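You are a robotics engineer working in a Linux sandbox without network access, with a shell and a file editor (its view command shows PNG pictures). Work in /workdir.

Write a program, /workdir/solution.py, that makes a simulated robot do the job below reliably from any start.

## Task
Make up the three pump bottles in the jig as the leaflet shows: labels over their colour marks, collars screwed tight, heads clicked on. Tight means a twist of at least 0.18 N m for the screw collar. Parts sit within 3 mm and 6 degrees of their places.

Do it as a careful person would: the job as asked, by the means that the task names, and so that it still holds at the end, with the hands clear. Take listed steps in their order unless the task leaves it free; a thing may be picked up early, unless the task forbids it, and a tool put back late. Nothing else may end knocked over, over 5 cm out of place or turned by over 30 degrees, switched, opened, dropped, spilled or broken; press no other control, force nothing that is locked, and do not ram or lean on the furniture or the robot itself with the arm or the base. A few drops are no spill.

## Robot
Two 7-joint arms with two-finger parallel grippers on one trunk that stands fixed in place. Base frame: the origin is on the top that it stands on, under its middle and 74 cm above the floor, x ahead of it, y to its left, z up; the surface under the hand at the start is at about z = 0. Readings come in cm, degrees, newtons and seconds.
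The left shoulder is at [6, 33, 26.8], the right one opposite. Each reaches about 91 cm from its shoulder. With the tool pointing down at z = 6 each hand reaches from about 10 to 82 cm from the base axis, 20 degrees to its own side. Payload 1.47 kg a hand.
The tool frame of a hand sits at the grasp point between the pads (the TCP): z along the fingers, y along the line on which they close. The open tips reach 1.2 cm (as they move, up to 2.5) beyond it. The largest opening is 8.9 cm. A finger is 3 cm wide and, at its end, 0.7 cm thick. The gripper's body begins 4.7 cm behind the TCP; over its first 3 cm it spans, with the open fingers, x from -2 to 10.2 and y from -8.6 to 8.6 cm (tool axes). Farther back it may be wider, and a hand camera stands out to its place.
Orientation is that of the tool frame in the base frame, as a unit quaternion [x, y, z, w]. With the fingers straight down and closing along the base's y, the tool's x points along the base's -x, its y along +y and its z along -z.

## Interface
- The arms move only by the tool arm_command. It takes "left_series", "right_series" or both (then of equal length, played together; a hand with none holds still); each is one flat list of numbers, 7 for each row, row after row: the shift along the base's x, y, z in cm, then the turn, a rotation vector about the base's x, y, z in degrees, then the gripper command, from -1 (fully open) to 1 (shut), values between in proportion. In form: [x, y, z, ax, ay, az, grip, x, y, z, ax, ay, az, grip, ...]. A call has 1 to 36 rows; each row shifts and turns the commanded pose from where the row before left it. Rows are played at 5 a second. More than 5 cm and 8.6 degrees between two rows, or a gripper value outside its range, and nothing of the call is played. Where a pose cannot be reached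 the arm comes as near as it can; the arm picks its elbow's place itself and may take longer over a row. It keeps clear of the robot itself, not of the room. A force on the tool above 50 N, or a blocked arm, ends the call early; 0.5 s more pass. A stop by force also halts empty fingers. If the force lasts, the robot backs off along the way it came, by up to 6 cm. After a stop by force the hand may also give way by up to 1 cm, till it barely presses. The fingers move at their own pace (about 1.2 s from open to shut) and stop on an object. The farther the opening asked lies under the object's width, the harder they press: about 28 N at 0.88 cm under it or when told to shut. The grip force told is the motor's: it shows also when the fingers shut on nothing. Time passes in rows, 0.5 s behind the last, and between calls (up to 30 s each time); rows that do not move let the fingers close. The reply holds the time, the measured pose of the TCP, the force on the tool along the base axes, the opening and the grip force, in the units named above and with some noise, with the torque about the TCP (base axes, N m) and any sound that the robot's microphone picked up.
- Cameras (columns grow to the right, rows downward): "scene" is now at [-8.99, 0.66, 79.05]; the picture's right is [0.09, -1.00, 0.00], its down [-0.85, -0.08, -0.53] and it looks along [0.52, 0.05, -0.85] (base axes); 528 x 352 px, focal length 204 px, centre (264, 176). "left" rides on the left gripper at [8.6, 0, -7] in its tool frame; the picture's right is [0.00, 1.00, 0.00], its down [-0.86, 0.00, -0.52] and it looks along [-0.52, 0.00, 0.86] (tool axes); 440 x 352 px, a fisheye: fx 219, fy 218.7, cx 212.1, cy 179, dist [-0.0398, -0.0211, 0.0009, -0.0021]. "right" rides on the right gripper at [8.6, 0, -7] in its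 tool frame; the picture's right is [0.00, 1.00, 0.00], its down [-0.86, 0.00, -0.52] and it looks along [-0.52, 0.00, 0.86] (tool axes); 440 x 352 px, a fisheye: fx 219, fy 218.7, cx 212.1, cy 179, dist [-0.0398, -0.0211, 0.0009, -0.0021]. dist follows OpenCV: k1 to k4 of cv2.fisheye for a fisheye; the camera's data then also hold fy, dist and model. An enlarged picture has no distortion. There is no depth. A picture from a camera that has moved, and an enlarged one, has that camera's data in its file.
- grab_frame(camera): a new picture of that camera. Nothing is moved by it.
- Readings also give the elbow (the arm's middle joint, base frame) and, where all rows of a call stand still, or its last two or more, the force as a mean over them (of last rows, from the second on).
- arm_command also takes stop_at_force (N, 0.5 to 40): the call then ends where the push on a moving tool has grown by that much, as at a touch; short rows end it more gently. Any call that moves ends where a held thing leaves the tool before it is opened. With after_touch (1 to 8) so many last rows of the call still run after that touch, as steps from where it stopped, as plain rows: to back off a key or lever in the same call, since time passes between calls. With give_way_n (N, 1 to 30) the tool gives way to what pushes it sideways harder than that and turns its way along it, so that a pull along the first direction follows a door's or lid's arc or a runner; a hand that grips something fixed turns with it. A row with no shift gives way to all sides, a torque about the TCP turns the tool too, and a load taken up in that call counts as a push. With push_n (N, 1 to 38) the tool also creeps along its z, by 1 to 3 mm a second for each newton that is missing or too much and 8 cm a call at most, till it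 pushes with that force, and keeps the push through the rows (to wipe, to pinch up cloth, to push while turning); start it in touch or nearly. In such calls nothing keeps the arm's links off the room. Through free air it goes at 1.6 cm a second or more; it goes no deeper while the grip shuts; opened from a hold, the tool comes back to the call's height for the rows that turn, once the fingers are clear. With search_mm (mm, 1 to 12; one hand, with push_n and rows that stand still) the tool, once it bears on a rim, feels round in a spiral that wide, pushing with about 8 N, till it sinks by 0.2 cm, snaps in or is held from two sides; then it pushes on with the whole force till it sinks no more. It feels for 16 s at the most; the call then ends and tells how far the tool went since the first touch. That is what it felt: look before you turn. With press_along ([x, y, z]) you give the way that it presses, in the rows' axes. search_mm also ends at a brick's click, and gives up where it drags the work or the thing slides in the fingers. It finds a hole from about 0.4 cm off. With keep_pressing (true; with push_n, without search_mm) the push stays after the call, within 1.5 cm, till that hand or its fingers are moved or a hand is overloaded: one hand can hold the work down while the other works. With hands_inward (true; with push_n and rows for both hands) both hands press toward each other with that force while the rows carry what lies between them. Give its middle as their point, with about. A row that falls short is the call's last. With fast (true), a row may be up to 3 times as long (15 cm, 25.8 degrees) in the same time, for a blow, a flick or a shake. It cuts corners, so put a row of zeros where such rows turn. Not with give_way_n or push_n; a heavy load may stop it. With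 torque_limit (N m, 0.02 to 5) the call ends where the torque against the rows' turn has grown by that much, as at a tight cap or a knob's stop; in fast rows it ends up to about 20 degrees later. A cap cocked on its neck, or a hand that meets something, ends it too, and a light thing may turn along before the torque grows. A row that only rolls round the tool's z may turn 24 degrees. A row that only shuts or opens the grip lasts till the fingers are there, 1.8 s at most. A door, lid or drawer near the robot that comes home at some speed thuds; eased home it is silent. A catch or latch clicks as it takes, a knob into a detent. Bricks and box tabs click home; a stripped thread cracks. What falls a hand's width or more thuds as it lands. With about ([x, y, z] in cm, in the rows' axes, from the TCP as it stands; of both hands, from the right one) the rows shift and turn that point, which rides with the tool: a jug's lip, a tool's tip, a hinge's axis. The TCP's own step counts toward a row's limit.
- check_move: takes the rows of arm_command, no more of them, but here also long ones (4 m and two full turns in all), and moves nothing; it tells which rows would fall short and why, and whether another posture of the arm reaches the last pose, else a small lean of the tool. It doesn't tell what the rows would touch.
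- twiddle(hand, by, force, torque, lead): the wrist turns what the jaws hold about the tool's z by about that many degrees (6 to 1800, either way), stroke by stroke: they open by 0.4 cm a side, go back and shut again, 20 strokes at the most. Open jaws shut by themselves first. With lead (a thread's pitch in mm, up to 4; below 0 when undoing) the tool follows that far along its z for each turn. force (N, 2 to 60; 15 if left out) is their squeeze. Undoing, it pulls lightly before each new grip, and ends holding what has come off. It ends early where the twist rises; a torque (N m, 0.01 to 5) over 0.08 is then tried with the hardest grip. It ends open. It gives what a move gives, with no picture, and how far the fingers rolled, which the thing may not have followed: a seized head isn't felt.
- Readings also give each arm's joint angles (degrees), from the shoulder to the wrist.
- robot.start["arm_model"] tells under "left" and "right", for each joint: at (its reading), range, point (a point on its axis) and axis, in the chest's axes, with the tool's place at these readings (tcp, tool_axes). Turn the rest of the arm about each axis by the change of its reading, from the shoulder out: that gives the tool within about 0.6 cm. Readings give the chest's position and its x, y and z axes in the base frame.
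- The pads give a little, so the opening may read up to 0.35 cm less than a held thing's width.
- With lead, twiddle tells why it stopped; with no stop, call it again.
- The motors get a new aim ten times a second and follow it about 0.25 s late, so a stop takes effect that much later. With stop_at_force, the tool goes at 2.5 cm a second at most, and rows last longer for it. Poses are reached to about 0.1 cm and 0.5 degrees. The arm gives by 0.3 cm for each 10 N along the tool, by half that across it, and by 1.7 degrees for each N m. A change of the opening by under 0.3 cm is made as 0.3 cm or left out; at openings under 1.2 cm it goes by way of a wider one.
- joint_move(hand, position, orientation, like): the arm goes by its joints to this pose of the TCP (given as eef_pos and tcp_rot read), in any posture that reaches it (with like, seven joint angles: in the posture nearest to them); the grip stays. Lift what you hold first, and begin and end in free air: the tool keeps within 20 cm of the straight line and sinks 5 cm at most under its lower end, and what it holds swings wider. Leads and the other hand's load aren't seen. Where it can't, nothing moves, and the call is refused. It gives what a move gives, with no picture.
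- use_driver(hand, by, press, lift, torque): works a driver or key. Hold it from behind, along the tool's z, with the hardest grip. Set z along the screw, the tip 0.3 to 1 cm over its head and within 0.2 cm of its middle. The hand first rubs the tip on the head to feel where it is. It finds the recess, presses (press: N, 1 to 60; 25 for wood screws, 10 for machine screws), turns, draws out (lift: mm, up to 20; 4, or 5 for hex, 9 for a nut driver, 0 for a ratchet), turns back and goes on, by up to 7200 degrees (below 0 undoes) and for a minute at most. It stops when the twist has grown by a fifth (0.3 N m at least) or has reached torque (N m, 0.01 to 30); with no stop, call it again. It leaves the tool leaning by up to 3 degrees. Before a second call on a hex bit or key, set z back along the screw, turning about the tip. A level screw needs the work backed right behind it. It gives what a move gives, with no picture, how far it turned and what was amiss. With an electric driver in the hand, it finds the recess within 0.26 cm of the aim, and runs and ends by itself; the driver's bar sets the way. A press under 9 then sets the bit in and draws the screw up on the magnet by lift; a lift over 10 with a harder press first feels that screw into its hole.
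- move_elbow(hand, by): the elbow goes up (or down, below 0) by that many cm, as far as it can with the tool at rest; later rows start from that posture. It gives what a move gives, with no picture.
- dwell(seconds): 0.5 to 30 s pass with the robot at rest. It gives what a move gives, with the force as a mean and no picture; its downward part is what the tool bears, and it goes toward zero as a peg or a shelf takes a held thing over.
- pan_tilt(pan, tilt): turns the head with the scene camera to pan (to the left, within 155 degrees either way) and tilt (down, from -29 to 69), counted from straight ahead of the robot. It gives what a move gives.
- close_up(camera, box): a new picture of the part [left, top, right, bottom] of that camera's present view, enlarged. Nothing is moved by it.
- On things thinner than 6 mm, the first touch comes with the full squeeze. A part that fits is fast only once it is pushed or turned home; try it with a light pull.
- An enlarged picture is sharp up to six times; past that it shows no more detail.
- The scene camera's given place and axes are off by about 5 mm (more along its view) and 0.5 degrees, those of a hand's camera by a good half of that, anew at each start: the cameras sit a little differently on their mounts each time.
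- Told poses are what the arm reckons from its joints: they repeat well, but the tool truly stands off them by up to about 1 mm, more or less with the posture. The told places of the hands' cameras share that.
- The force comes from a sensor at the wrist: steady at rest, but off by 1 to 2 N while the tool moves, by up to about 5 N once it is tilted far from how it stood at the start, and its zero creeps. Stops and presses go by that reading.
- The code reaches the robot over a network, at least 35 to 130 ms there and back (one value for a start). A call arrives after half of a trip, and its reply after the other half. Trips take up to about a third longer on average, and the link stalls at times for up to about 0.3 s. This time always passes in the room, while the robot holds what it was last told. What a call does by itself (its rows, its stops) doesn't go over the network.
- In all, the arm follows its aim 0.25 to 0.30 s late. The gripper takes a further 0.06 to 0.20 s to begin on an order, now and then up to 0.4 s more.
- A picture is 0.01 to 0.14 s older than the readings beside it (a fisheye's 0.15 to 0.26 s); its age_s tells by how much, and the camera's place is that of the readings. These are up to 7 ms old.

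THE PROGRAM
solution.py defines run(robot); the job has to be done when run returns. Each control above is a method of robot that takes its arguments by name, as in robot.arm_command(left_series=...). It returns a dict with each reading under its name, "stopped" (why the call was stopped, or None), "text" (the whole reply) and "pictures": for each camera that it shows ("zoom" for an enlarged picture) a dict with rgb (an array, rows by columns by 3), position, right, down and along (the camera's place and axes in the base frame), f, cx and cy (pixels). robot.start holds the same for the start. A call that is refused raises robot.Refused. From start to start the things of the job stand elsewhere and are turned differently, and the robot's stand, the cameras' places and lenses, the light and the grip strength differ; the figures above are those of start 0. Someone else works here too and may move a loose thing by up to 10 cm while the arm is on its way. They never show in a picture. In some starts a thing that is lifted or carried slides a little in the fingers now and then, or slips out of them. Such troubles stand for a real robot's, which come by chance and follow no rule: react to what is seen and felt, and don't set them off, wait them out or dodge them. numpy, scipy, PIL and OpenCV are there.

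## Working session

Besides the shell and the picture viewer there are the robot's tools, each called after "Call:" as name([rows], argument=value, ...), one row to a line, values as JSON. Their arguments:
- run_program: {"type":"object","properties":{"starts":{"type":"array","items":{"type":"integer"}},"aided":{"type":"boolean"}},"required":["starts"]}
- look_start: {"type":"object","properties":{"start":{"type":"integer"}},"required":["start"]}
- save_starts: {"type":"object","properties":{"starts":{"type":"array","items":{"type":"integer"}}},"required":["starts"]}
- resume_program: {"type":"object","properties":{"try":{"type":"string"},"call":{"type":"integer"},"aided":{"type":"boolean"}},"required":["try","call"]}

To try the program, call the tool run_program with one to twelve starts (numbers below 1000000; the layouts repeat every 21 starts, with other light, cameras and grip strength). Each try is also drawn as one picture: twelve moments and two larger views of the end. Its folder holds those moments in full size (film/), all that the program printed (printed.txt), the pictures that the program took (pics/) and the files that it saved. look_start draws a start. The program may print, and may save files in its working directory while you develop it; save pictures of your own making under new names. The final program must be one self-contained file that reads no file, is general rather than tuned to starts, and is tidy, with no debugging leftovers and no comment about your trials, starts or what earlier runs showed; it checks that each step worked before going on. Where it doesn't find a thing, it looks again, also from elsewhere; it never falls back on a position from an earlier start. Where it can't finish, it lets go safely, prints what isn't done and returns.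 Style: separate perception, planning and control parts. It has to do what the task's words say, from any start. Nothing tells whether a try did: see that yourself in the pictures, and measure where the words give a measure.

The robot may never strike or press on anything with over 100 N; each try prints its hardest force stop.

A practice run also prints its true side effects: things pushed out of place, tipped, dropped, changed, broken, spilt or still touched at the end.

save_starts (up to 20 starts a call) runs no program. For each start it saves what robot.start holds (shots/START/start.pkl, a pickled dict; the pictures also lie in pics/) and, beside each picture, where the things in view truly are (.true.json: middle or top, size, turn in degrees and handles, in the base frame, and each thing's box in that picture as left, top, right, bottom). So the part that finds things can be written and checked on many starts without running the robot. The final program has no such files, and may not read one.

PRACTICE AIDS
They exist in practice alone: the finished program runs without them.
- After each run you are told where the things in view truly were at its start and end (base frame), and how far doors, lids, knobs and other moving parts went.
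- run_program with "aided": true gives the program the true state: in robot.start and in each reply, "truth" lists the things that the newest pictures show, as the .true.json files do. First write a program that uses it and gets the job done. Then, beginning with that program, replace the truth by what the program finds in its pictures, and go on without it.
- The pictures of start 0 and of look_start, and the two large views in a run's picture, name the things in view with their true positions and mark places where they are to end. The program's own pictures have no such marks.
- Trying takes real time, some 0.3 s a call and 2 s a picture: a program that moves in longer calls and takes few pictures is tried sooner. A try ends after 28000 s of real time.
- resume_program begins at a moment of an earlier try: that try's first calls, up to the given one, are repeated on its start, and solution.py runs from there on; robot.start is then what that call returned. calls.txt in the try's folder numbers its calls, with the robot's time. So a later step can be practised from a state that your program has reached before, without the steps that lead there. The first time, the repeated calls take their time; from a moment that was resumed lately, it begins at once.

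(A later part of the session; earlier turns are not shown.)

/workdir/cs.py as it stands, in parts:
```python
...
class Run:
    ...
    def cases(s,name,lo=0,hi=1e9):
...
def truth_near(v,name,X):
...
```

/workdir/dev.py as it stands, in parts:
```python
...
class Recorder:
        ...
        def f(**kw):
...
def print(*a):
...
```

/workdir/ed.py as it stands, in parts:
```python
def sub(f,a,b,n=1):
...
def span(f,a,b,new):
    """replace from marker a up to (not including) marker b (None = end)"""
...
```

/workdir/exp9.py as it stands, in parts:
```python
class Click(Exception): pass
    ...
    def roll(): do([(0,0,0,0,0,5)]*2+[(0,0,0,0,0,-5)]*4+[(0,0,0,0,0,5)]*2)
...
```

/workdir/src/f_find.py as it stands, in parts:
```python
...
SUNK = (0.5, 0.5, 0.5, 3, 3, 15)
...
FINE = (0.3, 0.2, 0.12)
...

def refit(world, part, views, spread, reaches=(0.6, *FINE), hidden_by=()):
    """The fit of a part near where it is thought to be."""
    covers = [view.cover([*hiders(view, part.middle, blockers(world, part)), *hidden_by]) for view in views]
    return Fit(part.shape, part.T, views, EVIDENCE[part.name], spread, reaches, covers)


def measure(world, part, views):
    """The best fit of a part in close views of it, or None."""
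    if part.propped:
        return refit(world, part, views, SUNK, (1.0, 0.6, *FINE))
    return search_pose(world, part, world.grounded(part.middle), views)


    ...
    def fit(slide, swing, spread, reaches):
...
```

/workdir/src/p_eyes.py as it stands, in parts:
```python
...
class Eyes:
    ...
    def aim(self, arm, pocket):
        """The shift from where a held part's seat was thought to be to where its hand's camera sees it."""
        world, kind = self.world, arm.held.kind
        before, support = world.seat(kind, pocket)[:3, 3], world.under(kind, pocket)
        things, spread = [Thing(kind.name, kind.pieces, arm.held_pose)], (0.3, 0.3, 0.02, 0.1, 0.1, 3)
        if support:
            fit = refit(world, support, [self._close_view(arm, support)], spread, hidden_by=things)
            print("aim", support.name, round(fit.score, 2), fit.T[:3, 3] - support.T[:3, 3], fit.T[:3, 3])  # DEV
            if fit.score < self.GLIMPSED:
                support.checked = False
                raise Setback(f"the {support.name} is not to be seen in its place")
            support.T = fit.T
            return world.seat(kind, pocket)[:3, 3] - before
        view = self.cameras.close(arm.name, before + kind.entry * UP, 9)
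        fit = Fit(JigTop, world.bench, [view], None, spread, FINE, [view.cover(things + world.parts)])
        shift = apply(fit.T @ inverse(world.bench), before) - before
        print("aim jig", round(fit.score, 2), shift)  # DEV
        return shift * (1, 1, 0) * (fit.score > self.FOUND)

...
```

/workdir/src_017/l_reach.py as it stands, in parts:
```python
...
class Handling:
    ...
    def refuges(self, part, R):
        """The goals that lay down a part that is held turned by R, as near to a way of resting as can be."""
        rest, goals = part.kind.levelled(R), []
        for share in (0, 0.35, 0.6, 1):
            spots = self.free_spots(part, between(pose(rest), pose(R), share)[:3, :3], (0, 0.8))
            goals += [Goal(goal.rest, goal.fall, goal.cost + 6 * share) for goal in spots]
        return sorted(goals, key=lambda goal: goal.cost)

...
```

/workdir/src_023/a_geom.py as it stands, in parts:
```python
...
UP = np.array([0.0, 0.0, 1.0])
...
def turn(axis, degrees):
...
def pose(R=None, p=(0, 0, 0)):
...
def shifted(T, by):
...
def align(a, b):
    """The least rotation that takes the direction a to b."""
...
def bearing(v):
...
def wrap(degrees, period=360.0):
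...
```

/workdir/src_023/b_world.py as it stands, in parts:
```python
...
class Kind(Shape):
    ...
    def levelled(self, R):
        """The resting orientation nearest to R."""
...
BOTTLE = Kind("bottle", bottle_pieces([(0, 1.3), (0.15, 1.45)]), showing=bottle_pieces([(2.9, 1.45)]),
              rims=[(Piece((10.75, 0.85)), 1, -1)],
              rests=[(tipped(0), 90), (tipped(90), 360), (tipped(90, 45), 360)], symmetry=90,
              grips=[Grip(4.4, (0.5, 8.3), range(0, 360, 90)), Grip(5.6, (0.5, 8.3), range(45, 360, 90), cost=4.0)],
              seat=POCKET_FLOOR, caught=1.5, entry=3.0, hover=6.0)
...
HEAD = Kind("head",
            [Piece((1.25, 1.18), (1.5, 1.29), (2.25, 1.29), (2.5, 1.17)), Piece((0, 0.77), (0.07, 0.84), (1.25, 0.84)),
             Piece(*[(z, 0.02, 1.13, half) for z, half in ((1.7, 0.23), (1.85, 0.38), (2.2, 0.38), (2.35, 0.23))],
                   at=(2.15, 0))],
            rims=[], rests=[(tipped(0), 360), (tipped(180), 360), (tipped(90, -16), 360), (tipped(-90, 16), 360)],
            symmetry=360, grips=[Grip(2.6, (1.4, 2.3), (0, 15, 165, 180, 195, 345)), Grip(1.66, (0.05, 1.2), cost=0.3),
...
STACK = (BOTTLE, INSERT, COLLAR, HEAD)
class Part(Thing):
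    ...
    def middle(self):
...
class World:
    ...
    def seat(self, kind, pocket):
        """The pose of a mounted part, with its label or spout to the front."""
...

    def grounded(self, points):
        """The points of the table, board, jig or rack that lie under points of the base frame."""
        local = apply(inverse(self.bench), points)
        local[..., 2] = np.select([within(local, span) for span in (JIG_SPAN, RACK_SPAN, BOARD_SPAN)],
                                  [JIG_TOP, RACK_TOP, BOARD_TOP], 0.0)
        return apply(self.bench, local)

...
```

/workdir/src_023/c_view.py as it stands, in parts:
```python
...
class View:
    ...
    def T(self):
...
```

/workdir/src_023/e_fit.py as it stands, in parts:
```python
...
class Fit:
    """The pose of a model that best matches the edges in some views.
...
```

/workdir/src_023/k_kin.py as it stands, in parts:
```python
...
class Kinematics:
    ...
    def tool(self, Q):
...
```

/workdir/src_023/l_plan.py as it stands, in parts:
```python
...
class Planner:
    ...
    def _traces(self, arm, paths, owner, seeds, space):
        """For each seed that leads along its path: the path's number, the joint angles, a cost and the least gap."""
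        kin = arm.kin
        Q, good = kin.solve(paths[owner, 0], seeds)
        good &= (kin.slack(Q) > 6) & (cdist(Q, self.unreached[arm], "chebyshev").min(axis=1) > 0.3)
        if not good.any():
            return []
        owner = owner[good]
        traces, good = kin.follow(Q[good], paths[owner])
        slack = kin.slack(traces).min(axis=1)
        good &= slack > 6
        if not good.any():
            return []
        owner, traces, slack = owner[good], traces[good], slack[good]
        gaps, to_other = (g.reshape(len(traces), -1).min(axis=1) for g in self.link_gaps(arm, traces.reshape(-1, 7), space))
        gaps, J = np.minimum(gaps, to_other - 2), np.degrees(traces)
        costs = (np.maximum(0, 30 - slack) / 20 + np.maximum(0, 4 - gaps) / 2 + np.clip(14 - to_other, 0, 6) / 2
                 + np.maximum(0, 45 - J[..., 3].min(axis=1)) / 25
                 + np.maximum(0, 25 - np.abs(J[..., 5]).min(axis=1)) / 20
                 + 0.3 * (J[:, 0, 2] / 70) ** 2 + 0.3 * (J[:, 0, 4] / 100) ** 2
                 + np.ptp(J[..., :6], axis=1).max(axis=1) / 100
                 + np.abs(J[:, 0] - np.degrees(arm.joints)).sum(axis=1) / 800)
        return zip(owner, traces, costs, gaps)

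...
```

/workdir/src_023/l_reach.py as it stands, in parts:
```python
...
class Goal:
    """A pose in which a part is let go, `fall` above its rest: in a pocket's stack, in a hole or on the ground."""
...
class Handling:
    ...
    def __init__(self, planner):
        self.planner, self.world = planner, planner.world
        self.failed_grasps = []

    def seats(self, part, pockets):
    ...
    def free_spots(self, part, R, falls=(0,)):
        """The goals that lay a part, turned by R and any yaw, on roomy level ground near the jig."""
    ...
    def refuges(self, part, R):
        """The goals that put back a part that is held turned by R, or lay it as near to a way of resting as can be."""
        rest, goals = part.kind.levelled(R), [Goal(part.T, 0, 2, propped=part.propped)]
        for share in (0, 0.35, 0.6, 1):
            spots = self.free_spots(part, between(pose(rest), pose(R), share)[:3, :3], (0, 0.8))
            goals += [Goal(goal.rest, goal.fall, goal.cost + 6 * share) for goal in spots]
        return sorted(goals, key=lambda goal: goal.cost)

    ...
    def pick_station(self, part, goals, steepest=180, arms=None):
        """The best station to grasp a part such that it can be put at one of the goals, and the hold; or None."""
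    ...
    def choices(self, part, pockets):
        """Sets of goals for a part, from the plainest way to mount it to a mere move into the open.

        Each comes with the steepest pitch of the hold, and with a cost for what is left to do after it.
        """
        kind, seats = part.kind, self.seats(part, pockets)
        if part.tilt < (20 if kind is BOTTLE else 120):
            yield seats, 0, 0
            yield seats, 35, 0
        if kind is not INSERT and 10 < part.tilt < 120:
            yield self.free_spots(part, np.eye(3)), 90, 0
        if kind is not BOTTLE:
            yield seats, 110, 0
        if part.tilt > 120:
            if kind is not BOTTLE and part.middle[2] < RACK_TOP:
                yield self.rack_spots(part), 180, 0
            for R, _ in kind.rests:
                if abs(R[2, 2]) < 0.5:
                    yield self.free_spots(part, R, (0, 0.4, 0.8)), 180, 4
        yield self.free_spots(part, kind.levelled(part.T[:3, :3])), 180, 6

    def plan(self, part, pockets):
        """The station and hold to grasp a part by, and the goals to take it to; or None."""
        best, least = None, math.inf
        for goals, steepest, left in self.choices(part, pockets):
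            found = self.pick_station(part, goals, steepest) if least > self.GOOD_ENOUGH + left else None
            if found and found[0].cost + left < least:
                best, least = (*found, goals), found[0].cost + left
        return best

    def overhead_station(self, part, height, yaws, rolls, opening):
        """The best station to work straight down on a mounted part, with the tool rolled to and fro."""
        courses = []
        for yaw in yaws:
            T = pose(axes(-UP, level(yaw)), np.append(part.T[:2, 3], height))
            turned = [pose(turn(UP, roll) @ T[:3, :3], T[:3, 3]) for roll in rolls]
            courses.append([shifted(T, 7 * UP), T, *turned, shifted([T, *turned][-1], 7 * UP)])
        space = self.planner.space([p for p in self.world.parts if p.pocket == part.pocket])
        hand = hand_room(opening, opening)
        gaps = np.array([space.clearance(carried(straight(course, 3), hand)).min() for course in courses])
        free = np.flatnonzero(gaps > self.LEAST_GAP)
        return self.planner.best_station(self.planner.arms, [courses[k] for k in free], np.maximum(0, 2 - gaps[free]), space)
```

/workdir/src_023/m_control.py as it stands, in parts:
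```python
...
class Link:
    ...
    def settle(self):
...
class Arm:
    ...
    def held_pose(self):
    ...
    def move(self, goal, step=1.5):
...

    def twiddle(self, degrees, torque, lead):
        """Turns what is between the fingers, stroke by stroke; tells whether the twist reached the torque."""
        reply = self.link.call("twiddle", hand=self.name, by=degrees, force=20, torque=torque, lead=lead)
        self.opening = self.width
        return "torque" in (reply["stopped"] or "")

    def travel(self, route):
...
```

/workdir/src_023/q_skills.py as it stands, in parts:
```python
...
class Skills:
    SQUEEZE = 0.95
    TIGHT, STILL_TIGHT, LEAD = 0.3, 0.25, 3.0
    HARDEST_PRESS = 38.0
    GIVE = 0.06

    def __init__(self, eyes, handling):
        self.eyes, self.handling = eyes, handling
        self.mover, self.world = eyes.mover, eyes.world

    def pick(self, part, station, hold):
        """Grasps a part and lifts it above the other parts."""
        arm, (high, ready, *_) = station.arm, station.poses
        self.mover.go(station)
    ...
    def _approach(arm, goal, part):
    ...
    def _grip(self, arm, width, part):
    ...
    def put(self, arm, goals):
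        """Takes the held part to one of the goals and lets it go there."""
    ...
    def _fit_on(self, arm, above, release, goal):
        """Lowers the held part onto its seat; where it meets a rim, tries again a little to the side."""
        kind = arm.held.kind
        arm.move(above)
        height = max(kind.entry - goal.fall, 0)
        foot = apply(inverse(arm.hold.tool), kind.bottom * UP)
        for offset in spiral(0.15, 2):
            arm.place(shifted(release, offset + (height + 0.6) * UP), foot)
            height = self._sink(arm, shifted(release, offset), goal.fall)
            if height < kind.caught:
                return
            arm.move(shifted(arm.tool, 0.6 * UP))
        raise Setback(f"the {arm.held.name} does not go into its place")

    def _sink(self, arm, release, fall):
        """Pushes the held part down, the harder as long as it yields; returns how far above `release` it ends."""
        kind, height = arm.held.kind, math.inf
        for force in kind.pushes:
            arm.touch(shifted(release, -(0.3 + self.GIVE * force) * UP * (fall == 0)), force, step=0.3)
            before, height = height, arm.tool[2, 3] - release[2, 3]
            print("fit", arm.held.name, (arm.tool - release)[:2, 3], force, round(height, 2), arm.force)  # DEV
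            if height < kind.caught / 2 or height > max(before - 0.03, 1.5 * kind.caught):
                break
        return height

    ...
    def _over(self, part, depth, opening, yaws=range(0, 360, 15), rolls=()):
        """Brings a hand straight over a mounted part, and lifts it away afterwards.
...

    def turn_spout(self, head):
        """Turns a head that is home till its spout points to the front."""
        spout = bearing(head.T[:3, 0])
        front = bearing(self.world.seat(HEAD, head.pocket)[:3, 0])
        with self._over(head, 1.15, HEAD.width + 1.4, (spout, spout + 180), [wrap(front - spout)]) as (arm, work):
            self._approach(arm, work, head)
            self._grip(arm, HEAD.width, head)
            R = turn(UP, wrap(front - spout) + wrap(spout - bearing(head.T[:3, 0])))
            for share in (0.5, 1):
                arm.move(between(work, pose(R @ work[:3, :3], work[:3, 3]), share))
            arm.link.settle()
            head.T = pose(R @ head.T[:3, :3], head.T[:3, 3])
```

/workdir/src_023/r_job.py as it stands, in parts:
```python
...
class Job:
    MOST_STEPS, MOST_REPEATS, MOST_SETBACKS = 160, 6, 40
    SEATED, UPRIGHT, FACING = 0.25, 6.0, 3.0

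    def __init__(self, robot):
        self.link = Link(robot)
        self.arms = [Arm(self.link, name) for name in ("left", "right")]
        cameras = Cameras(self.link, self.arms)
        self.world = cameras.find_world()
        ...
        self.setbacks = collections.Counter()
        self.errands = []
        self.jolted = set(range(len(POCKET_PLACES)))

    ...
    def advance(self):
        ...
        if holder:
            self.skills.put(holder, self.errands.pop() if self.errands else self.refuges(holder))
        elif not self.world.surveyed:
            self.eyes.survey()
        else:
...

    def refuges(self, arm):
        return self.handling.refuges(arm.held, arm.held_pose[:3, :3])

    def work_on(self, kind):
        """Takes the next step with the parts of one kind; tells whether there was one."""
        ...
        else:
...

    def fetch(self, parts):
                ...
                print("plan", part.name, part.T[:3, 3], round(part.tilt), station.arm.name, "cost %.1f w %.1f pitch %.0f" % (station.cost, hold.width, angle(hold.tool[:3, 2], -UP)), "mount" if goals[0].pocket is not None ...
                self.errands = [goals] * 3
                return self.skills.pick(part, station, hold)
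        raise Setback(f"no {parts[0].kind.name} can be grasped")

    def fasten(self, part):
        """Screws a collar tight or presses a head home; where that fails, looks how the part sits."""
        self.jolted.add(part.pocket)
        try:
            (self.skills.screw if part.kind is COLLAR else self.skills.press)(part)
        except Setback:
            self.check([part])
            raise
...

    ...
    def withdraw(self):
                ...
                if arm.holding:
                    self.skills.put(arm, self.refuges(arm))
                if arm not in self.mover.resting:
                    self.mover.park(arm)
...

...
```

```bash
cd /workdir && cat dev.py ed.py build.py cs.py t35.py; cat lib.py | head -60
```

```text
import pickle as _pickle, time as _time, traceback as _tb
np.set_printoptions(precision=2, suppress=True, linewidth=170)
def _pack(r):
    r = dict(r)
    if r.get('pictures'):
        r['pictures'] = {k: dict(p, rgb=cv2.imencode('.png', np.ascontiguousarray(p['rgb']))[1].tobytes()) for k, p in r['pictures'].items()}
    return r
class Recorder:
    n = 0; t = 0
    def __init__(s, robot):
        s.robot = robot; s.start = robot.start; s.Refused = robot.Refused
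        s.write(('start', {}, _pack(robot.start)))
    def write(s, e):
        with open('log.pkl', 'ab') as f: _pickle.dump(e, f)
    def note(s, *a): s.write(('note', a, None))
    def __getattr__(s, name):
        def f(**kw):
            Recorder.n += 1
            try: r = getattr(s.robot, name)(**kw)
            except s.Refused as e:
                s.write((name, kw, str(e))); print('   REFUSED', name, e); raise
            Recorder.t = r.get('time', Recorder.t)
            if r.get('heard') or r.get('stopped') and 'as was asked' not in r['stopped']: print('   ##', name, r.get('stopped'), r.get('heard'))
            if name == 'twiddle': print('   twiddle', [k for k in r['text'].split('\n') if k.startswith(('fingers', 'strokes'))], r[kw['hand'] + '_eef_pos'])
            s.write((name, kw, _pack(r))); return r
        return f
_print = print
def print(*a):
    with open('log.txt', 'a') as f: _print(Recorder.n, round(Recorder.t), *a, file=f)
def _freeze(x):
    if isinstance(x, View): return ('@view', x.call, x.camera.correction.copy(), x.camera.white)
    if isinstance(x, Part): return ('@part', x.kind.name, x.colour, x.T.copy(), x.pocket, x.fast, id(x), x.propped)
    if isinstance(x, Thing): return ('@thing', x.name, x.T.copy())
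    if isinstance(x, World): return ('@world', x.bench, x.leaflet, x.marks, _freeze(x.parts))
    if isinstance(x, (list, tuple)): return [_freeze(v) for v in x]
    if isinstance(x, dict): return {k: _freeze(v) for k, v in x.items()}
    return x.copy() if isinstance(x, np.ndarray) else x
_depth = [0]
def _spy(name):
    f = globals()[name]
    def g(*a, **k):
        if not _depth[0]:
            with open('cases.pkl', 'ab') as o: _pickle.dump((name, Recorder.n, _freeze(a), _freeze(k)), o)
        _depth[0] += 1
        try: return f(*a, **k)
        finally: _depth[0] -= 1
    globals()[name] = g
for _n in ('fit_in_hand', 'refit', 'measure', 'candidates', 'turn_to_label'): _spy(_n)
_init = View.__init__
def _init2(s, *a): _init(s, *a); s.call = Recorder.n
View.__init__ = _init2
_run = run
def run(robot):
    t0 = _time.time()
    try: _run(Recorder(robot))
    except Exception: print(_tb.format_exc()); _print('CRASH')
    print('end real %.0f cpu %.0f' % (_time.time() - t0, _time.process_time()))
def sub(f,a,b,n=1):
    f=f if '/' in f or f.endswith('.py') else __import__('glob').glob('/workdir/src/%s*.py'%f)[0]
    s=open(f).read(); assert a in s,(f,a); open(f,'w').write(s.replace(a,b) if n==0 else s.replace(a,b,n))
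def span(f,a,b,new):
    """replace from marker a up to (not including) marker b (None = end)"""
    f=f if '/' in f or f.endswith('.py') else __import__('glob').glob('/workdir/src/%s*.py'%f)[0]
    s=open(f).read(); i=s.index(a); j=len(s) if b is None else s.index(b,i+1); open(f,'w').write(s[:i]+new+s[j:])
import glob,sys
src=''.join(open(f).read() for f in sorted(glob.glob('/workdir/src/*.py')))
for f in sys.argv[1:]: src+=open(f).read()
open('/workdir/solution.py','w').write(src); compile(src,'solution.py','exec'); print(len(src.splitlines()),'lines')
# recorded perception cases
from lib import *
KIND={k.name:k for k in STACK}
class Run:
    def __init__(s,run):
        s.run=run; s.log=[e for e in readlog(run) if e[0]!='note']; s.st=unpack(s.log[0][2]); s.link=Link(Stub(s.st)); s.arms=[Arm(s.link,h) for h in('left','right')]; s.cams=Cameras(s.link,s.arms); s.cache={}
        s.raw=[]
        with open(f'/workdir/runs/{run}/cases.pkl','rb') as f:
            while True:
                try: s.raw.append(pickle.load(f))
                except EOFError: break
    def at(s,n):
        k=n
        while not isinstance(s.log[k][2],dict) or 'time' not in s.log[k][2]: k-=1
        s.link.readings.update(s.log[k][2])
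    def view(s,n):
        if n not in s.cache:
            if len(s.cache)>60: s.cache.clear()
            s.at(n); name,kw,r=s.log[n]; p=list(unpack(r)['pictures'].values())[0]; v=s.cams._view(kw['camera'],p); v.call=n; v.truth=r.get('truth'); v.zoom=name=='close_up'
            if kw['camera']!='scene': a=s.cams.arms[kw['camera']]; v.tool=a.tool; v.width=a.width
            s.cache[n]=v
        return s.cache[n]
    def thaw(s,x,m):
        if isinstance(x,tuple):
            if x[0]=='@view': v=s.view(x[1]); v.camera.correction,v.camera.white=x[2],x[3]; return v
            if x[0]=='@part':
                if x[6] not in m: p=m[x[6]]=Part(KIND[x[1]],x[3].copy(),x[2]); p.pocket,p.fast=x[4],x[5]; p.propped=x[7] if len(x)>7 else (p.pocket is not None or p.kind is INSERT and p.tilt<20)
                return m[x[6]]
            if x[0]=='@thing': return Thing(x[1],KIND[x[1]].pieces,x[2])
            if x[0]=='@world': w=World(x[1],x[2]); w.marks=x[3]; w.parts=s.thaw(x[4],m); w.doubt=0; w.surveyed=True; return w
        if isinstance(x,list): return [s.thaw(v,m) for v in x]
        if isinstance(x,dict): return {k:s.thaw(v,m) for k,v in x.items()}
        return x
    def cases(s,name,lo=0,hi=1e9):
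        for n,c,a,k in s.raw:
            if n==name and lo<=c<=hi: m={}; yield c,s.thaw(a,m),s.thaw(k,m)
def truth_near(v,name,X):
    key={'bottle':'refill','head':'pump head'}.get(name,name); c=[t for t in v.truth or [] if key in t['name']]
    return min(c,key=lambda t:math.dist(t['centre'],X)) if c else None
def centre_of(kind,T): return apply(T,kind.middle+((1.05,0,0) if kind is HEAD else 0))
def draw(v,fit=None,gain=1.4,mask=None,text=None):
    im=np.clip(bgr(v)*gain,0,255).astype(np.uint8)
    if mask is not None: im[cv2.morphologyEx(mask,cv2.MORPH_GRADIENT,np.ones((2,2),np.uint8))>0]=(255,255,0)
    for e in fit.edges if fit else []:
        if e.view is v:
            for p,t,s in zip(v.project(apply(fit.T,e.points)),e.targets,e.strength):
                cv2.circle(im,tuple(np.rint(t).astype(int)),1,(0,int(255*s),int(255*(1-s))),-1); cv2.circle(im,tuple(np.rint(p).astype(int)),1,(255,0,255),-1)
    if text: cv2.putText(im,text,(4,16),0,.5,(0,255,255),1)
    return im
def state(run,call):
    """planner state at a call of a run"""
    R=Run(run); w=None; held=None
    for n,c,a,k in R.raw:
        if c<=call and n in('refit','measure','candidates'): w=(c,a)
        if c<=call and n=='fit_in_hand': held=(c,a)
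    a=R.thaw(w[1],{}); world=a[0]; h=R.thaw(held[1],{}) if held else None
    R.at(call); pl=Planner(world,R.arms)
    if h and call-held[0]<12:
        part,T,v,tool,wd=h; arm=R.cams.arms[v.camera.name]
        if abs(arm.width-wd)<.4:
            arm.held,arm.hold=part,Hold(inverse(T)@tool,wd,wd+1.8,0)
            world.parts=[p for p in world.parts if not(p.name==part.name and np.allclose(p.T,part.T))]
    return R,world,pl,Handling(pl)
from cs import *
from t11 import desc
R,W,pl,H=state(sys.argv[1],int(sys.argv[2]))
for p in W.parts: print(p.name,p.pocket,p.middle,round(p.tilt))
part=[p for p in W.loose(KIND[sys.argv[3]])][0]
pockets=W.vacant(part.kind); print(pockets)
for goals,steep,left in H.choices(part,pockets):
    t0=time.process_time(); hs=H.holds(part,goals,steep) if goals else []
    f=H.pick_station(part,goals,steep)
    print(len(goals),steep,left,'holds',len(hs),f and desc(part,f[0],f[1],H.put_station(f[0].arm,part,f[1],goals)),'%.1fs'%(time.process_time()-t0))
import glob,pickle,json,sys,time
exec(''.join(open(f).read() for f in sorted(glob.glob('/workdir/src/*.py'))))
from mont import mont
np.set_printoptions(precision=2,suppress=True,linewidth=170)
def P(f): return pickle.load(open(f,'rb'))
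def readlog(run):
    out=[]
    with open(f'/workdir/runs/{run}/log.pkl','rb') as f:
        while True:
            try: e=pickle.load(f)
            except EOFError: break
            out.append(e)
    return out
def unpack(r):
    r=dict(r)
    if r.get('pictures'): r['pictures']={k:dict(p,rgb=cv2.imdecode(np.frombuffer(p['rgb'],np.uint8),1)) for k,p in r['pictures'].items()}
    return r
class Stub:
    Refused=Exception
    def __init__(s,st): s.start=st
class Data:
    """all views of a run: .views list with .note .truth .tool .call"""
    def __init__(s,run):
        log=readlog(run); s.run=run; st=unpack(log[0][2]); s.link=Link(Stub(st)); s.arms=[Arm(s.link,h) for h in('left','right')]; s.cams=Cameras(s.link,s.arms)
        s.views=[]; note=('start',); s.truth={}; n=0
        for k,(name,kw,r) in enumerate(log):
            if name=='note': note=kw; continue
            n+=name!='start'
            if isinstance(r,str): continue
            r=unpack(r); s.link.readings.update(r)
            for t in r.get('truth',[]): s.truth[(t['name'],tuple(np.round(t['centre'])))]=t
            for c,p in (r.get('pictures') or {}).items():
                cam=kw['camera'] if c=='zoom' else c
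                v=s.cams._view(cam,p); v.note=note; v.zoom=c=='zoom'; v.truth=r.get('truth'); v.call=n; v.time=s.link.readings['time']
                v.tool=s.cams.arms[cam].tool if cam!='scene' else None; v.width=s.cams.arms[cam].width if cam!='scene' else None
                s.views.append(v)
        s.truth=list(s.truth.values())
    def sel(s,note=None,cam=None,zoom=None): return [v for v in s.views if (note is None or v.note[0]==note) and (cam is None or v.camera.name==cam) and (zoom is None or v.zoom==zoom)]
def bgr(v): return np.ascontiguousarray(v.rgb[...,::-1])
```

```bash
cd /workdir && cat > e1.py <<'EOF'
from ed import *
# 3
sub('q_','''    HARDEST_PRESS = 38.0
    GIVE = 0.06
''','''    HARDEST_PRESS, GIVE = 38.0, 0.06
    FAR_OFF = 5.0
    POCKET_PLAY, LONGEST_TURN = 2.0, 110.0
''')
sub('q_','''                return
            arm.move(shifted(arm.tool, 0.6 * UP))
''','''                return
            if height > self.FAR_OFF:
                break
            arm.move(shifted(arm.tool, 0.6 * UP))
''')
sub('q_','''            if height < kind.caught / 2 or height > max(before - 0.03, 1.5 * kind.caught):''','''            if not kind.caught / 2 < height < min(max(before - 0.03, 1.5 * kind.caught), self.FAR_OFF):''')
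sub('r_','''        self.errands = []
''','''        self.errand, self.tries = [], 0
''')
sub('r_','''            self.skills.put(holder, self.errands.pop() if self.errands else self.refuges(holder))
''','''            self.skills.put(holder, self.destinations(holder))
''')
span('r_','    def refuges(self, arm):','    def work_on','''    def destinations(self, arm):
        """Where the held part is to go: as planned; failing that, back to where it was; failing that, anywhere."""
        self.tries += 1
        if self.tries <= self.TRIES_AS_PLANNED:
            return self.errand
        back = [Goal(arm.held.T, 0, 2, propped=arm.held.propped)] * (self.tries == self.TRIES_AS_PLANNED + 1)
        return back + self.handling.refuges(arm.held, arm.held_pose[:3, :3])

''')
sub('r_','''                self.errands = [goals] * 3
''','''                self.errand, self.tries = goals, 0
''')
sub('r_','''MOST_SETBACKS = 160, 6, 40
''','''MOST_SETBACKS, TRIES_AS_PLANNED = 160, 6, 40, 2
''')
sub('r_','''                    self.skills.put(arm, self.refuges(arm))
''','''                    self.tries = max(self.tries, self.TRIES_AS_PLANNED)
                    self.skills.put(arm, self.destinations(arm))
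''')
sub('l_reach','''"""The goals that put back a part that is held turned by R, or lay it as near to a way of resting as can be."""
        rest, goals = part.kind.levelled(R), [Goal(part.T, 0, 2, propped=part.propped)]''','''"""The goals that lay down a part that is held turned by R, as near to a way of resting as can be."""
        rest, goals = part.kind.levelled(R), []''')
# 4
sub('b_','''    def grounded(self, points):''','''    def line_up(self, part):
        """Sets a part that sits right, and those under it, upright on one axis."""
        axis = part.middle[:2]
        for other in self.parts:
            if other.pocket == part.pocket and STACK.index(other.kind) <= STACK.index(part.kind):
                other.T = pose(align(other.T[:3, 2], UP) @ other.T[:3, :3], (*axis, other.T[2, 3]))

    def grounded(self, points):''')
sub('r_','''                self.jolted.add(part.pocket)
                self.skills.turn_spout(part)
            else:
                part.checked = True
''','''                if askew > 15:
                    self.jolted.add(part.pocket)
                self.skills.turn_spout(part)
            else:
                part.checked = True
                self.world.line_up(part)
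''')
# 5
sub('l_reach','''        self.failed_grasps = []
''','''        self.failed_grasps, self.detours = [], 0
''')
sub('l_reach','''        yield self.free_spots(part, kind.levelled(part.T[:3, :3])), 180, 6
''','''        spots = self.free_spots(part, kind.levelled(part.T[:3, :3]))
        yield [goal for goal in spots if not self.detours or self.planner.random.random() < 0.3], 180, 6
''')
span('l_reach','''        best, least = None, math.inf
        for goals, steepest, left''','    def overhead_station','''        best, least, detour = None, math.inf, False
        for goals, steepest, left in self.choices(part, pockets):
            left *= 1 + self.detours
            found = self.pick_station(part, goals, steepest) if least > self.GOOD_ENOUGH + left else None
            if found and found[0].cost + left < least:
                best, least, detour = (*found, goals), found[0].cost + left, left > 0
        self.detours = self.detours + 1 if detour else 0
        return best

''')
# 6
span('q_','    def turn_spout',None,'''    def turn_spout(self, head):
        """Turns a head that is home toward the front, and leaves its bottle in the middle of its play."""
        spout = bearing(head.T[:3, 0])
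        front = bearing(self.world.seat(HEAD, head.pocket)[:3, 0])
        planned = np.clip(wrap(front - spout), -self.LONGEST_TURN, self.LONGEST_TURN)
        with self._over(head, 1.15, HEAD.width + 1.4, (spout, spout + 180), [planned]) as (arm, work):
            self._approach(arm, work, head)
            self._grip(arm, HEAD.width, head)
            degrees = planned + wrap(spout - bearing(head.T[:3, 0]))
            play = math.copysign(self.POCKET_PLAY, degrees)
            arm.roll(degrees + play)
            arm.roll(-play)
            head.T = pose(turn(UP, degrees) @ head.T[:3, :3], head.T[:3, 3])
''')
sub('q_','''            return "torque" in (reply["stopped"] or "")
''','''            arm.roll(self.POCKET_PLAY)
            return "torque" in (reply["stopped"] or "")
''')
sub('m_','''    def twiddle(self''','''    def roll(self, degrees):
        """Turns the tool about the vertical."""
        self.move(pose(turn(UP, degrees) @ self.tool[:3, :3], self.tool[:3, 3]))
        self.link.settle()

    def twiddle(self''')
# 7
sub('f_','''def refit(world, part, views, spread, reaches=(0.6, *FINE), hidden_by=()):
    """The fit of a part near where it is thought to be."""''','''def refit(world, part, views, spread, reaches=(0.6, *FINE), hidden_by=(), spin=0):
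    """The fit of a part near where it is thought to be, turned by `spin` about its axis."""''')
sub('f_','''    return Fit(part.shape, part.T, views,''','''    return Fit(part.shape, part.T @ pose(turn(UP, spin)), views,''')
sub('f_','''        return refit(world, part, views, SUNK, (1.0, 0.6, *FINE))
''','''        spins = range(0, part.kind.symmetry or 1, 30)
        return max((refit(world, part, views, SUNK, (1.0, 0.6, *FINE), spin=spin) for spin in spins), key=lambda f: f.score)
''')
# 8
sub('l_plan','''                 + np.maximum(0, 45 - J[..., 3].min(axis=1)) / 25
''','''                 + np.maximum(0, 45 - J[..., 3].min(axis=1)) / 25 + np.maximum(0, -50 - J[:, 0, 1]) / 15
''')
# 9
sub('p_','''            if fit.score < self.GLIMPSED:
                support.checked = False''','''            if sum(len(edges.points) for edges in fit.edges) < 20:
                return np.zeros(3)
            if fit.score < self.GLIMPSED:
                support.checked = False''')
EOF
python3 e1.py && python3 build.py dev.py && cat > t41.py <<'EOF'
from cs import *
import glob
# propped measure cases with spins: compare with truth
for run in sorted(glob.glob('runs/023_*')):
    run=run[5:]
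    try: R=Run(run)
    except Exception as e: print(run,e); continue
    out=[]; n=0
    for c,a,k in R.cases('measure'):
        w,part,views=a
        if not part.propped or part.kind not in (HEAD,BOTTLE): continue
        n+=1
        if n>14: break
        t=truth_near(views[-1],part.kind.name,part.middle)
        fits=[refit(w,part,views,SUNK,(1.0,0.6,*FINE),spin=s) for s in range(0,part.kind.symmetry,30)]
        b=max(fits,key=lambda f:f.score)
        yaw=lambda f:bearing(f.T[:3,0])
        other=max([f.score for f in fits if abs(wrap(yaw(f)-yaw(b),part.kind.symmetry))>10],default=0)
        print(run,c,part.kind.name,'first %.2f %.1f best %.2f %.1f other %.2f'%(fits[0].score,wrap(yaw(fits[0])-180),b.score,wrap(yaw(b)-180),other),'truth',t and {k:v for k,v in t.items() if k in('yaw','turn','yaw_deg')})
EOF
timeout 570 python3 t41.py | head -150
```

```text
2552 lines
023_start10 231 bottle first 0.67 0.1 best 0.68 0.2 other 0.00 truth {'yaw': -90.0}
023_start10 231 bottle first 0.54 -0.2 best 0.54 -0.2 other 0.36 truth {'yaw': -90.0}
023_start10 231 bottle first 0.53 3.5 best 0.53 3.5 other 0.00 truth {'yaw': -90.0}
023_start10 748 head first 0.74 -0.0 best 0.74 -0.0 other 0.51 truth {'yaw': -91.0}
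023_start10 748 head first 0.75 -2.2 best 0.75 -2.2 other 0.47 truth {'yaw': -92.0}
023_start10 748 head first 0.65 -1.8 best 0.65 -1.9 other 0.41 truth {'yaw': -91.0}
023_start10 810 head first 0.85 -2.8 best 0.85 -2.8 other 0.59 truth {'yaw': -93.0}
023_start10 810 head first 0.87 -4.3 best 0.87 -4.3 other 0.56 truth {'yaw': -94.0}
023_start10 810 head first 0.82 -3.7 best 0.82 -3.7 other 0.57 truth {'yaw': -93.0}
023_start10 850 head first 0.81 0.4 best 0.81 0.4 other 0.54 truth {'yaw': -90.0}
023_start10 850 head first 0.86 0.0 best 0.86 0.0 other 0.56 truth {'yaw': -90.0}
023_start10 895 head first 0.81 -4.1 best 0.81 -4.1 other 0.54 truth {'yaw': -94.0}
023_start10 895 head first 0.85 -3.2 best 0.85 -3.2 other 0.57 truth {'yaw': -93.0}
023_start10 935 head first 0.81 0.4 best 0.81 0.4 other 0.55 truth {'yaw': -90.0}
023_start13 287 bottle first 0.70 -0.7 best 0.70 -0.7 other 0.00 truth {'yaw': -90.0}
023_start13 287 bottle first 0.69 -0.9 best 0.69 -0.9 other 0.45 truth {'yaw': -90.0}
023_start13 287 bottle first 0.60 0.5 best 0.61 0.5 other 0.00 truth {'yaw': -90.0}
023_start13 883 head first 0.87 -30.4 best 0.87 -30.4 other 0.58 truth {'yaw': -120.0}
023_start13 883 head first 0.76 -0.5 best 0.76 -0.5 other 0.51 truth {'yaw': -90.0}
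023_start13 883 head first 0.71 -2.7 best 0.71 -2.7 other 0.47 truth {'yaw': -92.0}
023_start13 908 head first 0.82 -0.1 best 0.82 -0.1 other 0.55 truth {'yaw': -90.0}
023_start13 964 head first 0.82 -3.9 best 0.82 -3.8 other 0.61 truth {'yaw': -94.0}
023_start13 964 head first 0.77 -3.6 best 0.77 -3.6 other 0.53 truth {'yaw': -93.0}
023_start13 964 head first 0.70 -4.6 best 0.70 -4.5 other 0.50 truth {'yaw': -94.0}
023_start13 1022 head first 0.80 -0.5 best 0.80 -0.5 other 0.59 truth {'yaw': -90.0}
023_start13 1022 head first 0.80 -0.6 best 0.80 -0.6 other 0.57 truth {'yaw': -90.0}
023_start13 1022 head first 0.68 -0.7 best 0.68 -0.7 other 0.46 truth {'yaw': -90.0}
023_start13 1081 head first 0.79 -2.7 best 0.79 -2.7 other 0.55 truth {'yaw': -93.0}
023_start15 448 bottle first 0.64 -0.1 best 0.64 -0.1 other 0.38 truth {'yaw': -90.0}
023_start15 448 bottle first 0.70 -0.3 best 0.70 -0.3 other 0.00 truth {'yaw': -90.0}
023_start15 448 bottle first 0.55 -0.3 best 0.55 1.0 other 0.00 truth {'yaw': -90.0}
023_start15 650 bottle first 0.61 -0.9 best 0.61 -0.0 other 0.35 truth {'yaw': -90.0}
023_start18 241 bottle first 0.60 2.2 best 0.60 2.2 other 0.39 truth {'yaw': -90.0}
023_start18 241 bottle first 0.68 -0.6 best 0.68 -0.6 other 0.00 truth {'yaw': -90.0}
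023_start18 241 bottle first 0.56 2.1 best 0.56 2.1 other 0.00 truth {'yaw': -90.0}
023_start18 1206 head first 0.84 1.2 best 0.84 1.2 other 0.58 truth {'yaw': -89.0}
023_start18 1206 head first 0.82 -1.1 best 0.82 -1.1 other 0.54 truth {'yaw': -91.0}
023_start18 1206 head first 0.75 -1.4 best 0.75 -1.4 other 0.53 truth {'yaw': -91.0}
023_start18 1258 head first 0.59 -0.9 best 0.59 -0.7 other 0.41 truth {'yaw': -91.0}
023_start18 1258 head first 0.62 -3.2 best 0.62 -3.2 other 0.41 truth {'yaw': -94.0}
023_start18 1258 head first 0.64 -3.5 best 0.64 -3.5 other 0.43 truth {'yaw': -93.0}
023_start18 1306 head first 0.81 -0.4 best 0.81 -0.4 other 0.54 truth {'yaw': -90.0}
023_start18 1306 head first 0.79 0.7 best 0.79 0.7 other 0.51 truth {'yaw': -89.0}
023_start18 1351 head first 0.83 -3.4 best 0.83 -3.3 other 0.55 truth {'yaw': -93.0}
023_start18 1351 head first 0.80 -3.1 best 0.81 -3.2 other 0.52 truth {'yaw': -93.0}
023_start18 1391 head first 0.82 0.2 best 0.82 0.2 other 0.54 truth {'yaw': -90.0}
023_start19 317 bottle first 0.63 -0.1 best 0.63 -0.1 other 0.41 truth {'yaw': -90.0}
023_start19 317 bottle first 0.75 -0.2 best 0.75 -0.2 other 0.00 truth {'yaw': -90.0}
023_start19 317 bottle first 0.51 1.5 best 0.51 1.5 other 0.00 truth {'yaw': -90.0}
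023_start19 845 head first 0.76 179.8 best 0.76 179.4 other 0.55 truth {'yaw': 90.0}
023_start19 845 head first 0.65 -0.2 best 0.65 -0.2 other 0.48 truth {'yaw': -90.0}
023_start19 845 head first 0.76 -1.0 best 0.76 -1.0 other 0.52 truth {'yaw': -91.0}
023_start19 873 head first 0.57 -169.5 best 0.84 -114.5 other 0.58 truth {'yaw': 156.0}
023_start19 873 head first 0.66 -0.1 best 0.67 -0.2 other 0.49 truth {'yaw': -90.0}
023_start19 873 head first 0.75 -1.0 best 0.75 -1.0 other 0.51 truth {'yaw': -91.0}
023_start19 897 head first 0.52 -172.2 best 0.77 -114.2 other 0.56 truth {'yaw': 155.0}
023_start19 897 head first 0.62 -0.1 best 0.62 -0.1 other 0.42 truth {'yaw': -90.0}
023_start19 897 head first 0.70 -0.9 best 0.70 -0.9 other 0.46 truth {'yaw': -91.0}
023_start19 921 head first 0.56 -172.4 best 0.84 -116.1 other 0.60 truth {'yaw': 155.0}
023_start19 921 head first 0.64 -0.1 best 0.64 -0.1 other 0.47 truth {'yaw': -90.0}
023_start2 317 bottle first 0.74 -0.1 best 0.74 89.9 other 0.00 truth {'yaw': -90.0}
023_start2 317 bottle first 0.71 -1.1 best 0.71 -0.7 other 0.00 truth {'yaw': -90.0}
023_start2 317 bottle first 0.51 -1.1 best 0.51 -1.1 other 0.00 truth {'yaw': -90.0}
023_start21 243 bottle first 0.58 0.1 best 0.58 0.1 other 0.35 truth {'yaw': -90.0}
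023_start21 243 bottle first 0.72 -0.7 best 0.72 -0.7 other 0.00 truth {'yaw': -90.0}
023_start21 243 bottle first 0.50 2.1 best 0.50 2.1 other 0.00 truth {'yaw': -90.0}
023_start21 831 head first 0.71 -2.3 best 0.72 -2.4 other 0.50 truth {'yaw': -92.0}
023_start21 831 head first 0.73 0.7 best 0.73 0.7 other 0.53 truth {'yaw': -89.0}
023_start21 831 head first 0.74 0.0 best 0.74 0.1 other 0.49 truth {'yaw': -89.0}
023_start21 883 head first 0.63 -4.5 best 0.63 -4.5 other 0.41 truth {'yaw': -94.0}
023_start21 883 head first 0.63 -1.9 best 0.63 -1.9 other 0.41 truth {'yaw': -92.0}
023_start21 883 head first 0.63 -2.3 best 0.63 -2.3 other 0.38 truth {'yaw': -92.0}
023_start21 910 head first 0.81 0.1 best 0.81 0.1 other 0.54 truth {'yaw': -90.0}
023_start21 937 head first 0.81 -2.7 best 0.81 -2.7 other 0.52 truth {'yaw': -93.0}
023_start3 295 bottle first 0.61 0.3 best 0.61 90.0 other 0.00 truth {'yaw': -90.0}
023_start3 295 bottle first 0.75 -0.4 best 0.75 89.4 other 0.00 truth {'yaw': -90.0}
023_start3 295 bottle first 0.58 1.1 best 0.58 1.1 other 0.00 truth {'yaw': -90.0}
023_start3 815 head first 0.73 -0.0 best 0.73 -0.0 other 0.48 truth {'yaw': -90.0}
023_start3 815 head first 0.77 -0.1 best 0.77 0.1 other 0.54 truth {'yaw': -91.0}
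023_start3 815 head first 0.68 -0.7 best 0.68 -0.8 other 0.49 truth {'yaw': -91.0}
023_start3 878 head first 0.75 -2.1 best 0.75 -2.1 other 0.51 truth {'yaw': -92.0}
023_start3 878 head first 0.80 -2.0 best 0.80 -2.0 other 0.57 truth {'yaw': -93.0}
023_start3 878 head first 0.75 -3.3 best 0.75 -3.3 other 0.53 truth {'yaw': -93.0}
023_start3 906 head first 0.77 1.2 best 0.77 1.2 other 0.54 truth {'yaw': -89.0}
023_start3 932 head first 0.74 -2.7 best 0.74 -2.7 other 0.51 truth {'yaw': -93.0}
023_start4 275 bottle first 0.65 -1.3 best 0.65 -1.3 other 0.32 truth {'yaw': -90.0}
023_start4 275 bottle first 0.70 -0.8 best 0.70 89.8 other 0.00 truth {'yaw': -90.0}
023_start4 275 bottle first 0.59 2.1 best 0.59 2.1 other 0.00 truth {'yaw': -90.0}
023_start4 878 head first 0.71 -29.0 best 0.71 -29.0 other 0.47 truth {'yaw': -118.0}
023_start4 878 head first 0.69 -0.9 best 0.69 -0.9 other 0.48 truth {'yaw': -91.0}
023_start4 878 head first 0.62 0.0 best 0.62 -0.1 other 0.42 truth {'yaw': -90.0}
023_start4 906 head first 0.77 0.0 best 0.77 0.0 other 0.52 truth {'yaw': -90.0}
023_start4 960 head first 0.74 -4.3 best 0.74 -4.3 other 0.51 truth {'yaw': -94.0}
023_start4 960 head first 0.68 -3.0 best 0.68 -3.0 other 0.48 truth {'yaw': -93.0}
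023_start4 960 head first 0.65 -3.1 best 0.65 -3.1 other 0.46 truth {'yaw': -93.0}
023_start4 1018 head first 0.74 0.8 best 0.74 0.8 other 0.53 truth {'yaw': -89.0}
023_start4 1018 head first 0.79 0.7 best 0.79 0.7 other 0.55 truth {'yaw': -89.0}
023_start4 1018 head first 0.68 -0.2 best 0.68 -0.2 other 0.46 truth {'yaw': -90.0}
023_start4 1079 head first 0.76 -3.2 best 0.76 -3.2 other 0.52 truth {'yaw': -94.0}
023_start5 288 bottle first 0.70 -1.3 best 0.70 -0.9 other 0.00 truth {'yaw': -90.0}
023_start5 288 bottle first 0.71 -0.3 best 0.72 0.8 other 0.00 truth {'yaw': -90.0}
023_start5 288 bottle first 0.60 0.6 best 0.60 90.1 other 0.00 truth {'yaw': -90.0}
023_start5 1008 head first 0.70 -0.5 best 0.70 -0.5 other 0.51 truth {'yaw': -90.0}
023_start5 1008 head first 0.86 1.6 best 0.86 1.6 other 0.57 truth {'yaw': -89.0}
023_start5 1008 head first 0.86 -1.8 best 0.86 -1.9 other 0.58 truth {'yaw': -92.0}
023_start5 1066 head first 0.75 -2.6 best 0.75 -2.6 other 0.59 truth {'yaw': -92.0}
023_start5 1066 head first 0.83 -0.8 best 0.83 -0.8 other 0.54 truth {'yaw': -91.0}
023_start5 1066 head first 0.81 -4.1 best 0.81 -4.1 other 0.57 truth {'yaw': -94.0}
023_start5 1091 head first 0.86 0.5 best 0.86 0.5 other 0.59 truth {'yaw': -90.0}
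023_start5 1124 head first 0.89 -3.2 best 0.89 -3.2 other 0.60 truth {'yaw': -93.0}
023_start5 1149 head first 0.89 0.0 best 0.89 0.0 other 0.59 truth {'yaw': -90.0}
023_start5 1182 head first 0.86 -3.7 best 0.86 -3.8 other 0.57 truth {'yaw': -94.0}
023_start5 1207 head first 0.85 1.0 best 0.85 1.0 other 0.58 truth {'yaw': -90.0}
023_start7 232 bottle first 0.68 -1.3 best 0.68 -1.0 other 0.00 truth {'yaw': -90.0}
023_start7 232 bottle first 0.70 -0.2 best 0.70 -0.2 other 0.00 truth {'yaw': -90.0}
023_start7 232 bottle first 0.55 0.0 best 0.55 0.0 other 0.00 truth {'yaw': -89.0}
023_start7 720 head first 0.76 -0.9 best 0.76 -0.9 other 0.57 truth {'yaw': -91.0}
023_start7 720 head first 0.82 -0.2 best 0.82 -0.2 other 0.56 truth {'yaw': -90.0}
023_start7 720 head first 0.83 -0.9 best 0.83 -0.9 other 0.54 truth {'yaw': -91.0}
023_start7 782 head first 0.77 -2.9 best 0.77 -2.9 other 0.55 truth {'yaw': -93.0}
023_start7 782 head first 0.76 -1.2 best 0.76 -1.2 other 0.52 truth {'yaw': -92.0}
023_start7 782 head first 0.79 -2.9 best 0.79 -2.9 other 0.50 truth {'yaw': -93.0}
023_start7 808 head first 0.81 -0.0 best 0.81 -0.0 other 0.55 truth {'yaw': -90.0}
023_start7 838 head first 0.80 -2.9 best 0.80 -2.9 other 0.56 truth {'yaw': -93.0}
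023_start7 862 head first 0.81 -0.5 best 0.81 -0.5 other 0.56 truth {'yaw': -90.0}
023_start7 890 head first 0.81 -3.2 best 0.81 -3.2 other 0.56 truth {'yaw': -93.0}
023_start7 914 head first 0.78 0.1 best 0.78 0.2 other 0.55 truth {'yaw': -90.0}
023_start8 214 bottle first 0.71 -0.2 best 0.71 -0.1 other 0.00 truth {'yaw': -90.0}
023_start8 214 bottle first 0.67 -1.3 best 0.67 -0.9 other 0.00 truth {'yaw': -89.0}
023_start8 214 bottle first 0.53 0.6 best 0.53 0.6 other 0.00 truth {'yaw': -90.0}
023_start8 824 head first 0.84 106.6 best 0.84 106.6 other 0.58 truth {'yaw': 16.0}
023_start8 824 head first 0.86 -0.3 best 0.86 -0.3 other 0.58 truth {'yaw': -91.0}
023_start8 824 head first 0.85 -1.2 best 0.85 -1.2 other 0.59 truth {'yaw': -92.0}
023_start8 851 head first 0.81 0.6 best 0.81 0.6 other 0.57 truth {'yaw': -90.0}
023_start8 917 head first 0.75 -0.5 best 0.75 -0.5 other 0.56 truth {'yaw': -91.0}
023_start8 917 head first 0.83 -2.3 best 0.83 -2.2 other 0.55 truth {'yaw': -93.0}
023_start8 917 head first 0.86 -3.4 best 0.86 -3.4 other 0.60 truth {'yaw': -94.0}
023_start8 944 head first 0.88 0.4 best 0.88 0.4 other 0.59 truth {'yaw': -90.0}
023_start8 971 head first 0.88 -3.2 best 0.88 -3.2 other 0.58 truth {'yaw': -94.0}
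023_start8 1000 head first 0.87 0.5 best 0.87 0.5 other 0.57 truth {'yaw': -90.0}
023_start8 1025 head first 0.84 -2.8 best 0.84 -2.8 other 0.55 truth {'yaw': -93.0}
```

```bash
cd /workdir && python3 - <<'EOF'
from ed import *
sub('f_','''range(0, part.kind.symmetry or 1, 30)''','''range(0, 360, 30) if part.kind is HEAD else (0,)''')
EOF
grep -n "Setback\|left the\|thud\|candidate" runs/023_start15/log.txt | sed -n 1,60p | cut -c1-150; python3 t35.py 023_start2 888 head
```

```text
1:84 106 candidate pink bottle 0.67 [20.64 14.06  6.27] None
2:84 106 candidate green bottle 0.58 [18.58 26.19  6.27] None
3:84 106 candidate blue bottle 0.55 [ 42.15 -37.15   6.25] None
4:84 106 candidate insert 0.7 [41.04 32.45 12.1 ] None
5:84 106 candidate insert 0.68 [41.   26.43 12.07] None
6:84 106 candidate insert 0.65 [40.98 20.46 12.09] None
7:84 106 candidate collar 0.62 [ 43.64 -19.63   1.78] None
8:84 106 candidate collar 0.63 [41.99 -5.45  1.79] None
9:84 106 candidate collar 0.64 [ 17.28 -13.07   1.8 ] None
10:84 106 candidate head 0.64 [24.    0.35  2.15] None
11:84 106 candidate head 0.49 [ 24.01 -40.06   1.26] None
12:84 106 Setback: no camera can be brought to look.
13:119 172 candidate head 0.47 [ 24.11 -39.7    1.24] None
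14:119 172 Setback: no camera can be brought to look.
15:154 227 candidate head 0.48 [ 24.1  -40.13   1.25] None
16:154 227 Setback: no camera can be brought to look.
17:189 283 candidate head 0.49 [ 24.05 -39.65   1.24] None
18:189 283 Setback: no camera can be brought to look.
19:224 337 candidate head 0.48 [ 24.07 -40.07   1.25] None
20:224 337 Setback: no camera can be brought to look.
21:259 391 candidate head 0.49 [ 24.12 -39.67   1.24] None
22:259 391 Setback: no camera can be brought to look.
23:294 448 candidate head 0.51 [ 24.07 -40.09   1.26] None
24:294 448 candidate head 0.4 [18.68 -6.55  2.14] None
77:551 793 Setback: the insert has turned in the fingers.
92:622 882 Setback: the insert is not in its place.
93:637 903 candidate insert 0.7 [22.84 36.55  0.87] None
94:637 903 candidate collar 0.6 [41.99 -5.32  1.79] None
95:637 903 candidate head 0.48 [23.98  0.34  2.14] None
101:667 948 Setback: the insert is no longer where it was.
102:679 964 candidate insert 0.56 [ 22.65 -38.43   0.87] None
106:701 997 Setback: the insert is no longer where it was.
107:719 1024 candidate insert 0.41 [37.86 11.2   6.17] None
110:734 1048 candidate insert 0.24 [31.02 -7.92  6.16] None
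113:751 1075 candidate insert 0.23 [30.06 -9.41  6.17] None
116:764 1094 candidate insert 0.2 [29.93  0.33  6.16] None
117:764 1094 candidate head 0.47 [ 24.18 -39.7    1.24] None
118:764 1094 Setback: no camera can be brought to look.
pink bottle 0 [39.01 -7.03  9.19] 0
green bottle 1 [ 39.03 -15.61   9.16] 0
blue bottle 2 [ 38.91 -23.98   9.17] 1
insert 0 [38.92 -7.04 14.97] 0
insert 1 [ 39.14 -15.66  14.97] 0
insert 2 [ 38.82 -23.82  14.94] 1
collar 2 [ 38.94 -24.09  12.74] 1
collar 1 [ 38.96 -15.57  12.74] 1
collar 0 [39.04 -7.02 12.73] 0
head 0 [38.96 -6.91 16.75] 0
head 2 [ 38.91 -24.1   16.75] 0
head None [26.94  6.46  2.19] 90
[1]
24 0 0 holds 0 None 0.2s
24 35 0 holds 0 None 0.4s
72 90 0 holds 0 None 0.6s
24 110 0 holds 0 None 0.9s
72 180 6 holds 39 r cost 4.5 hold 3.1 w2.5/4.3 pitch 90 tilt 4 az -173 tip [-0.62  0.95  1.25] | put 1.1 pocket None tilt 4 az 97 yaw 97 2.2s
```

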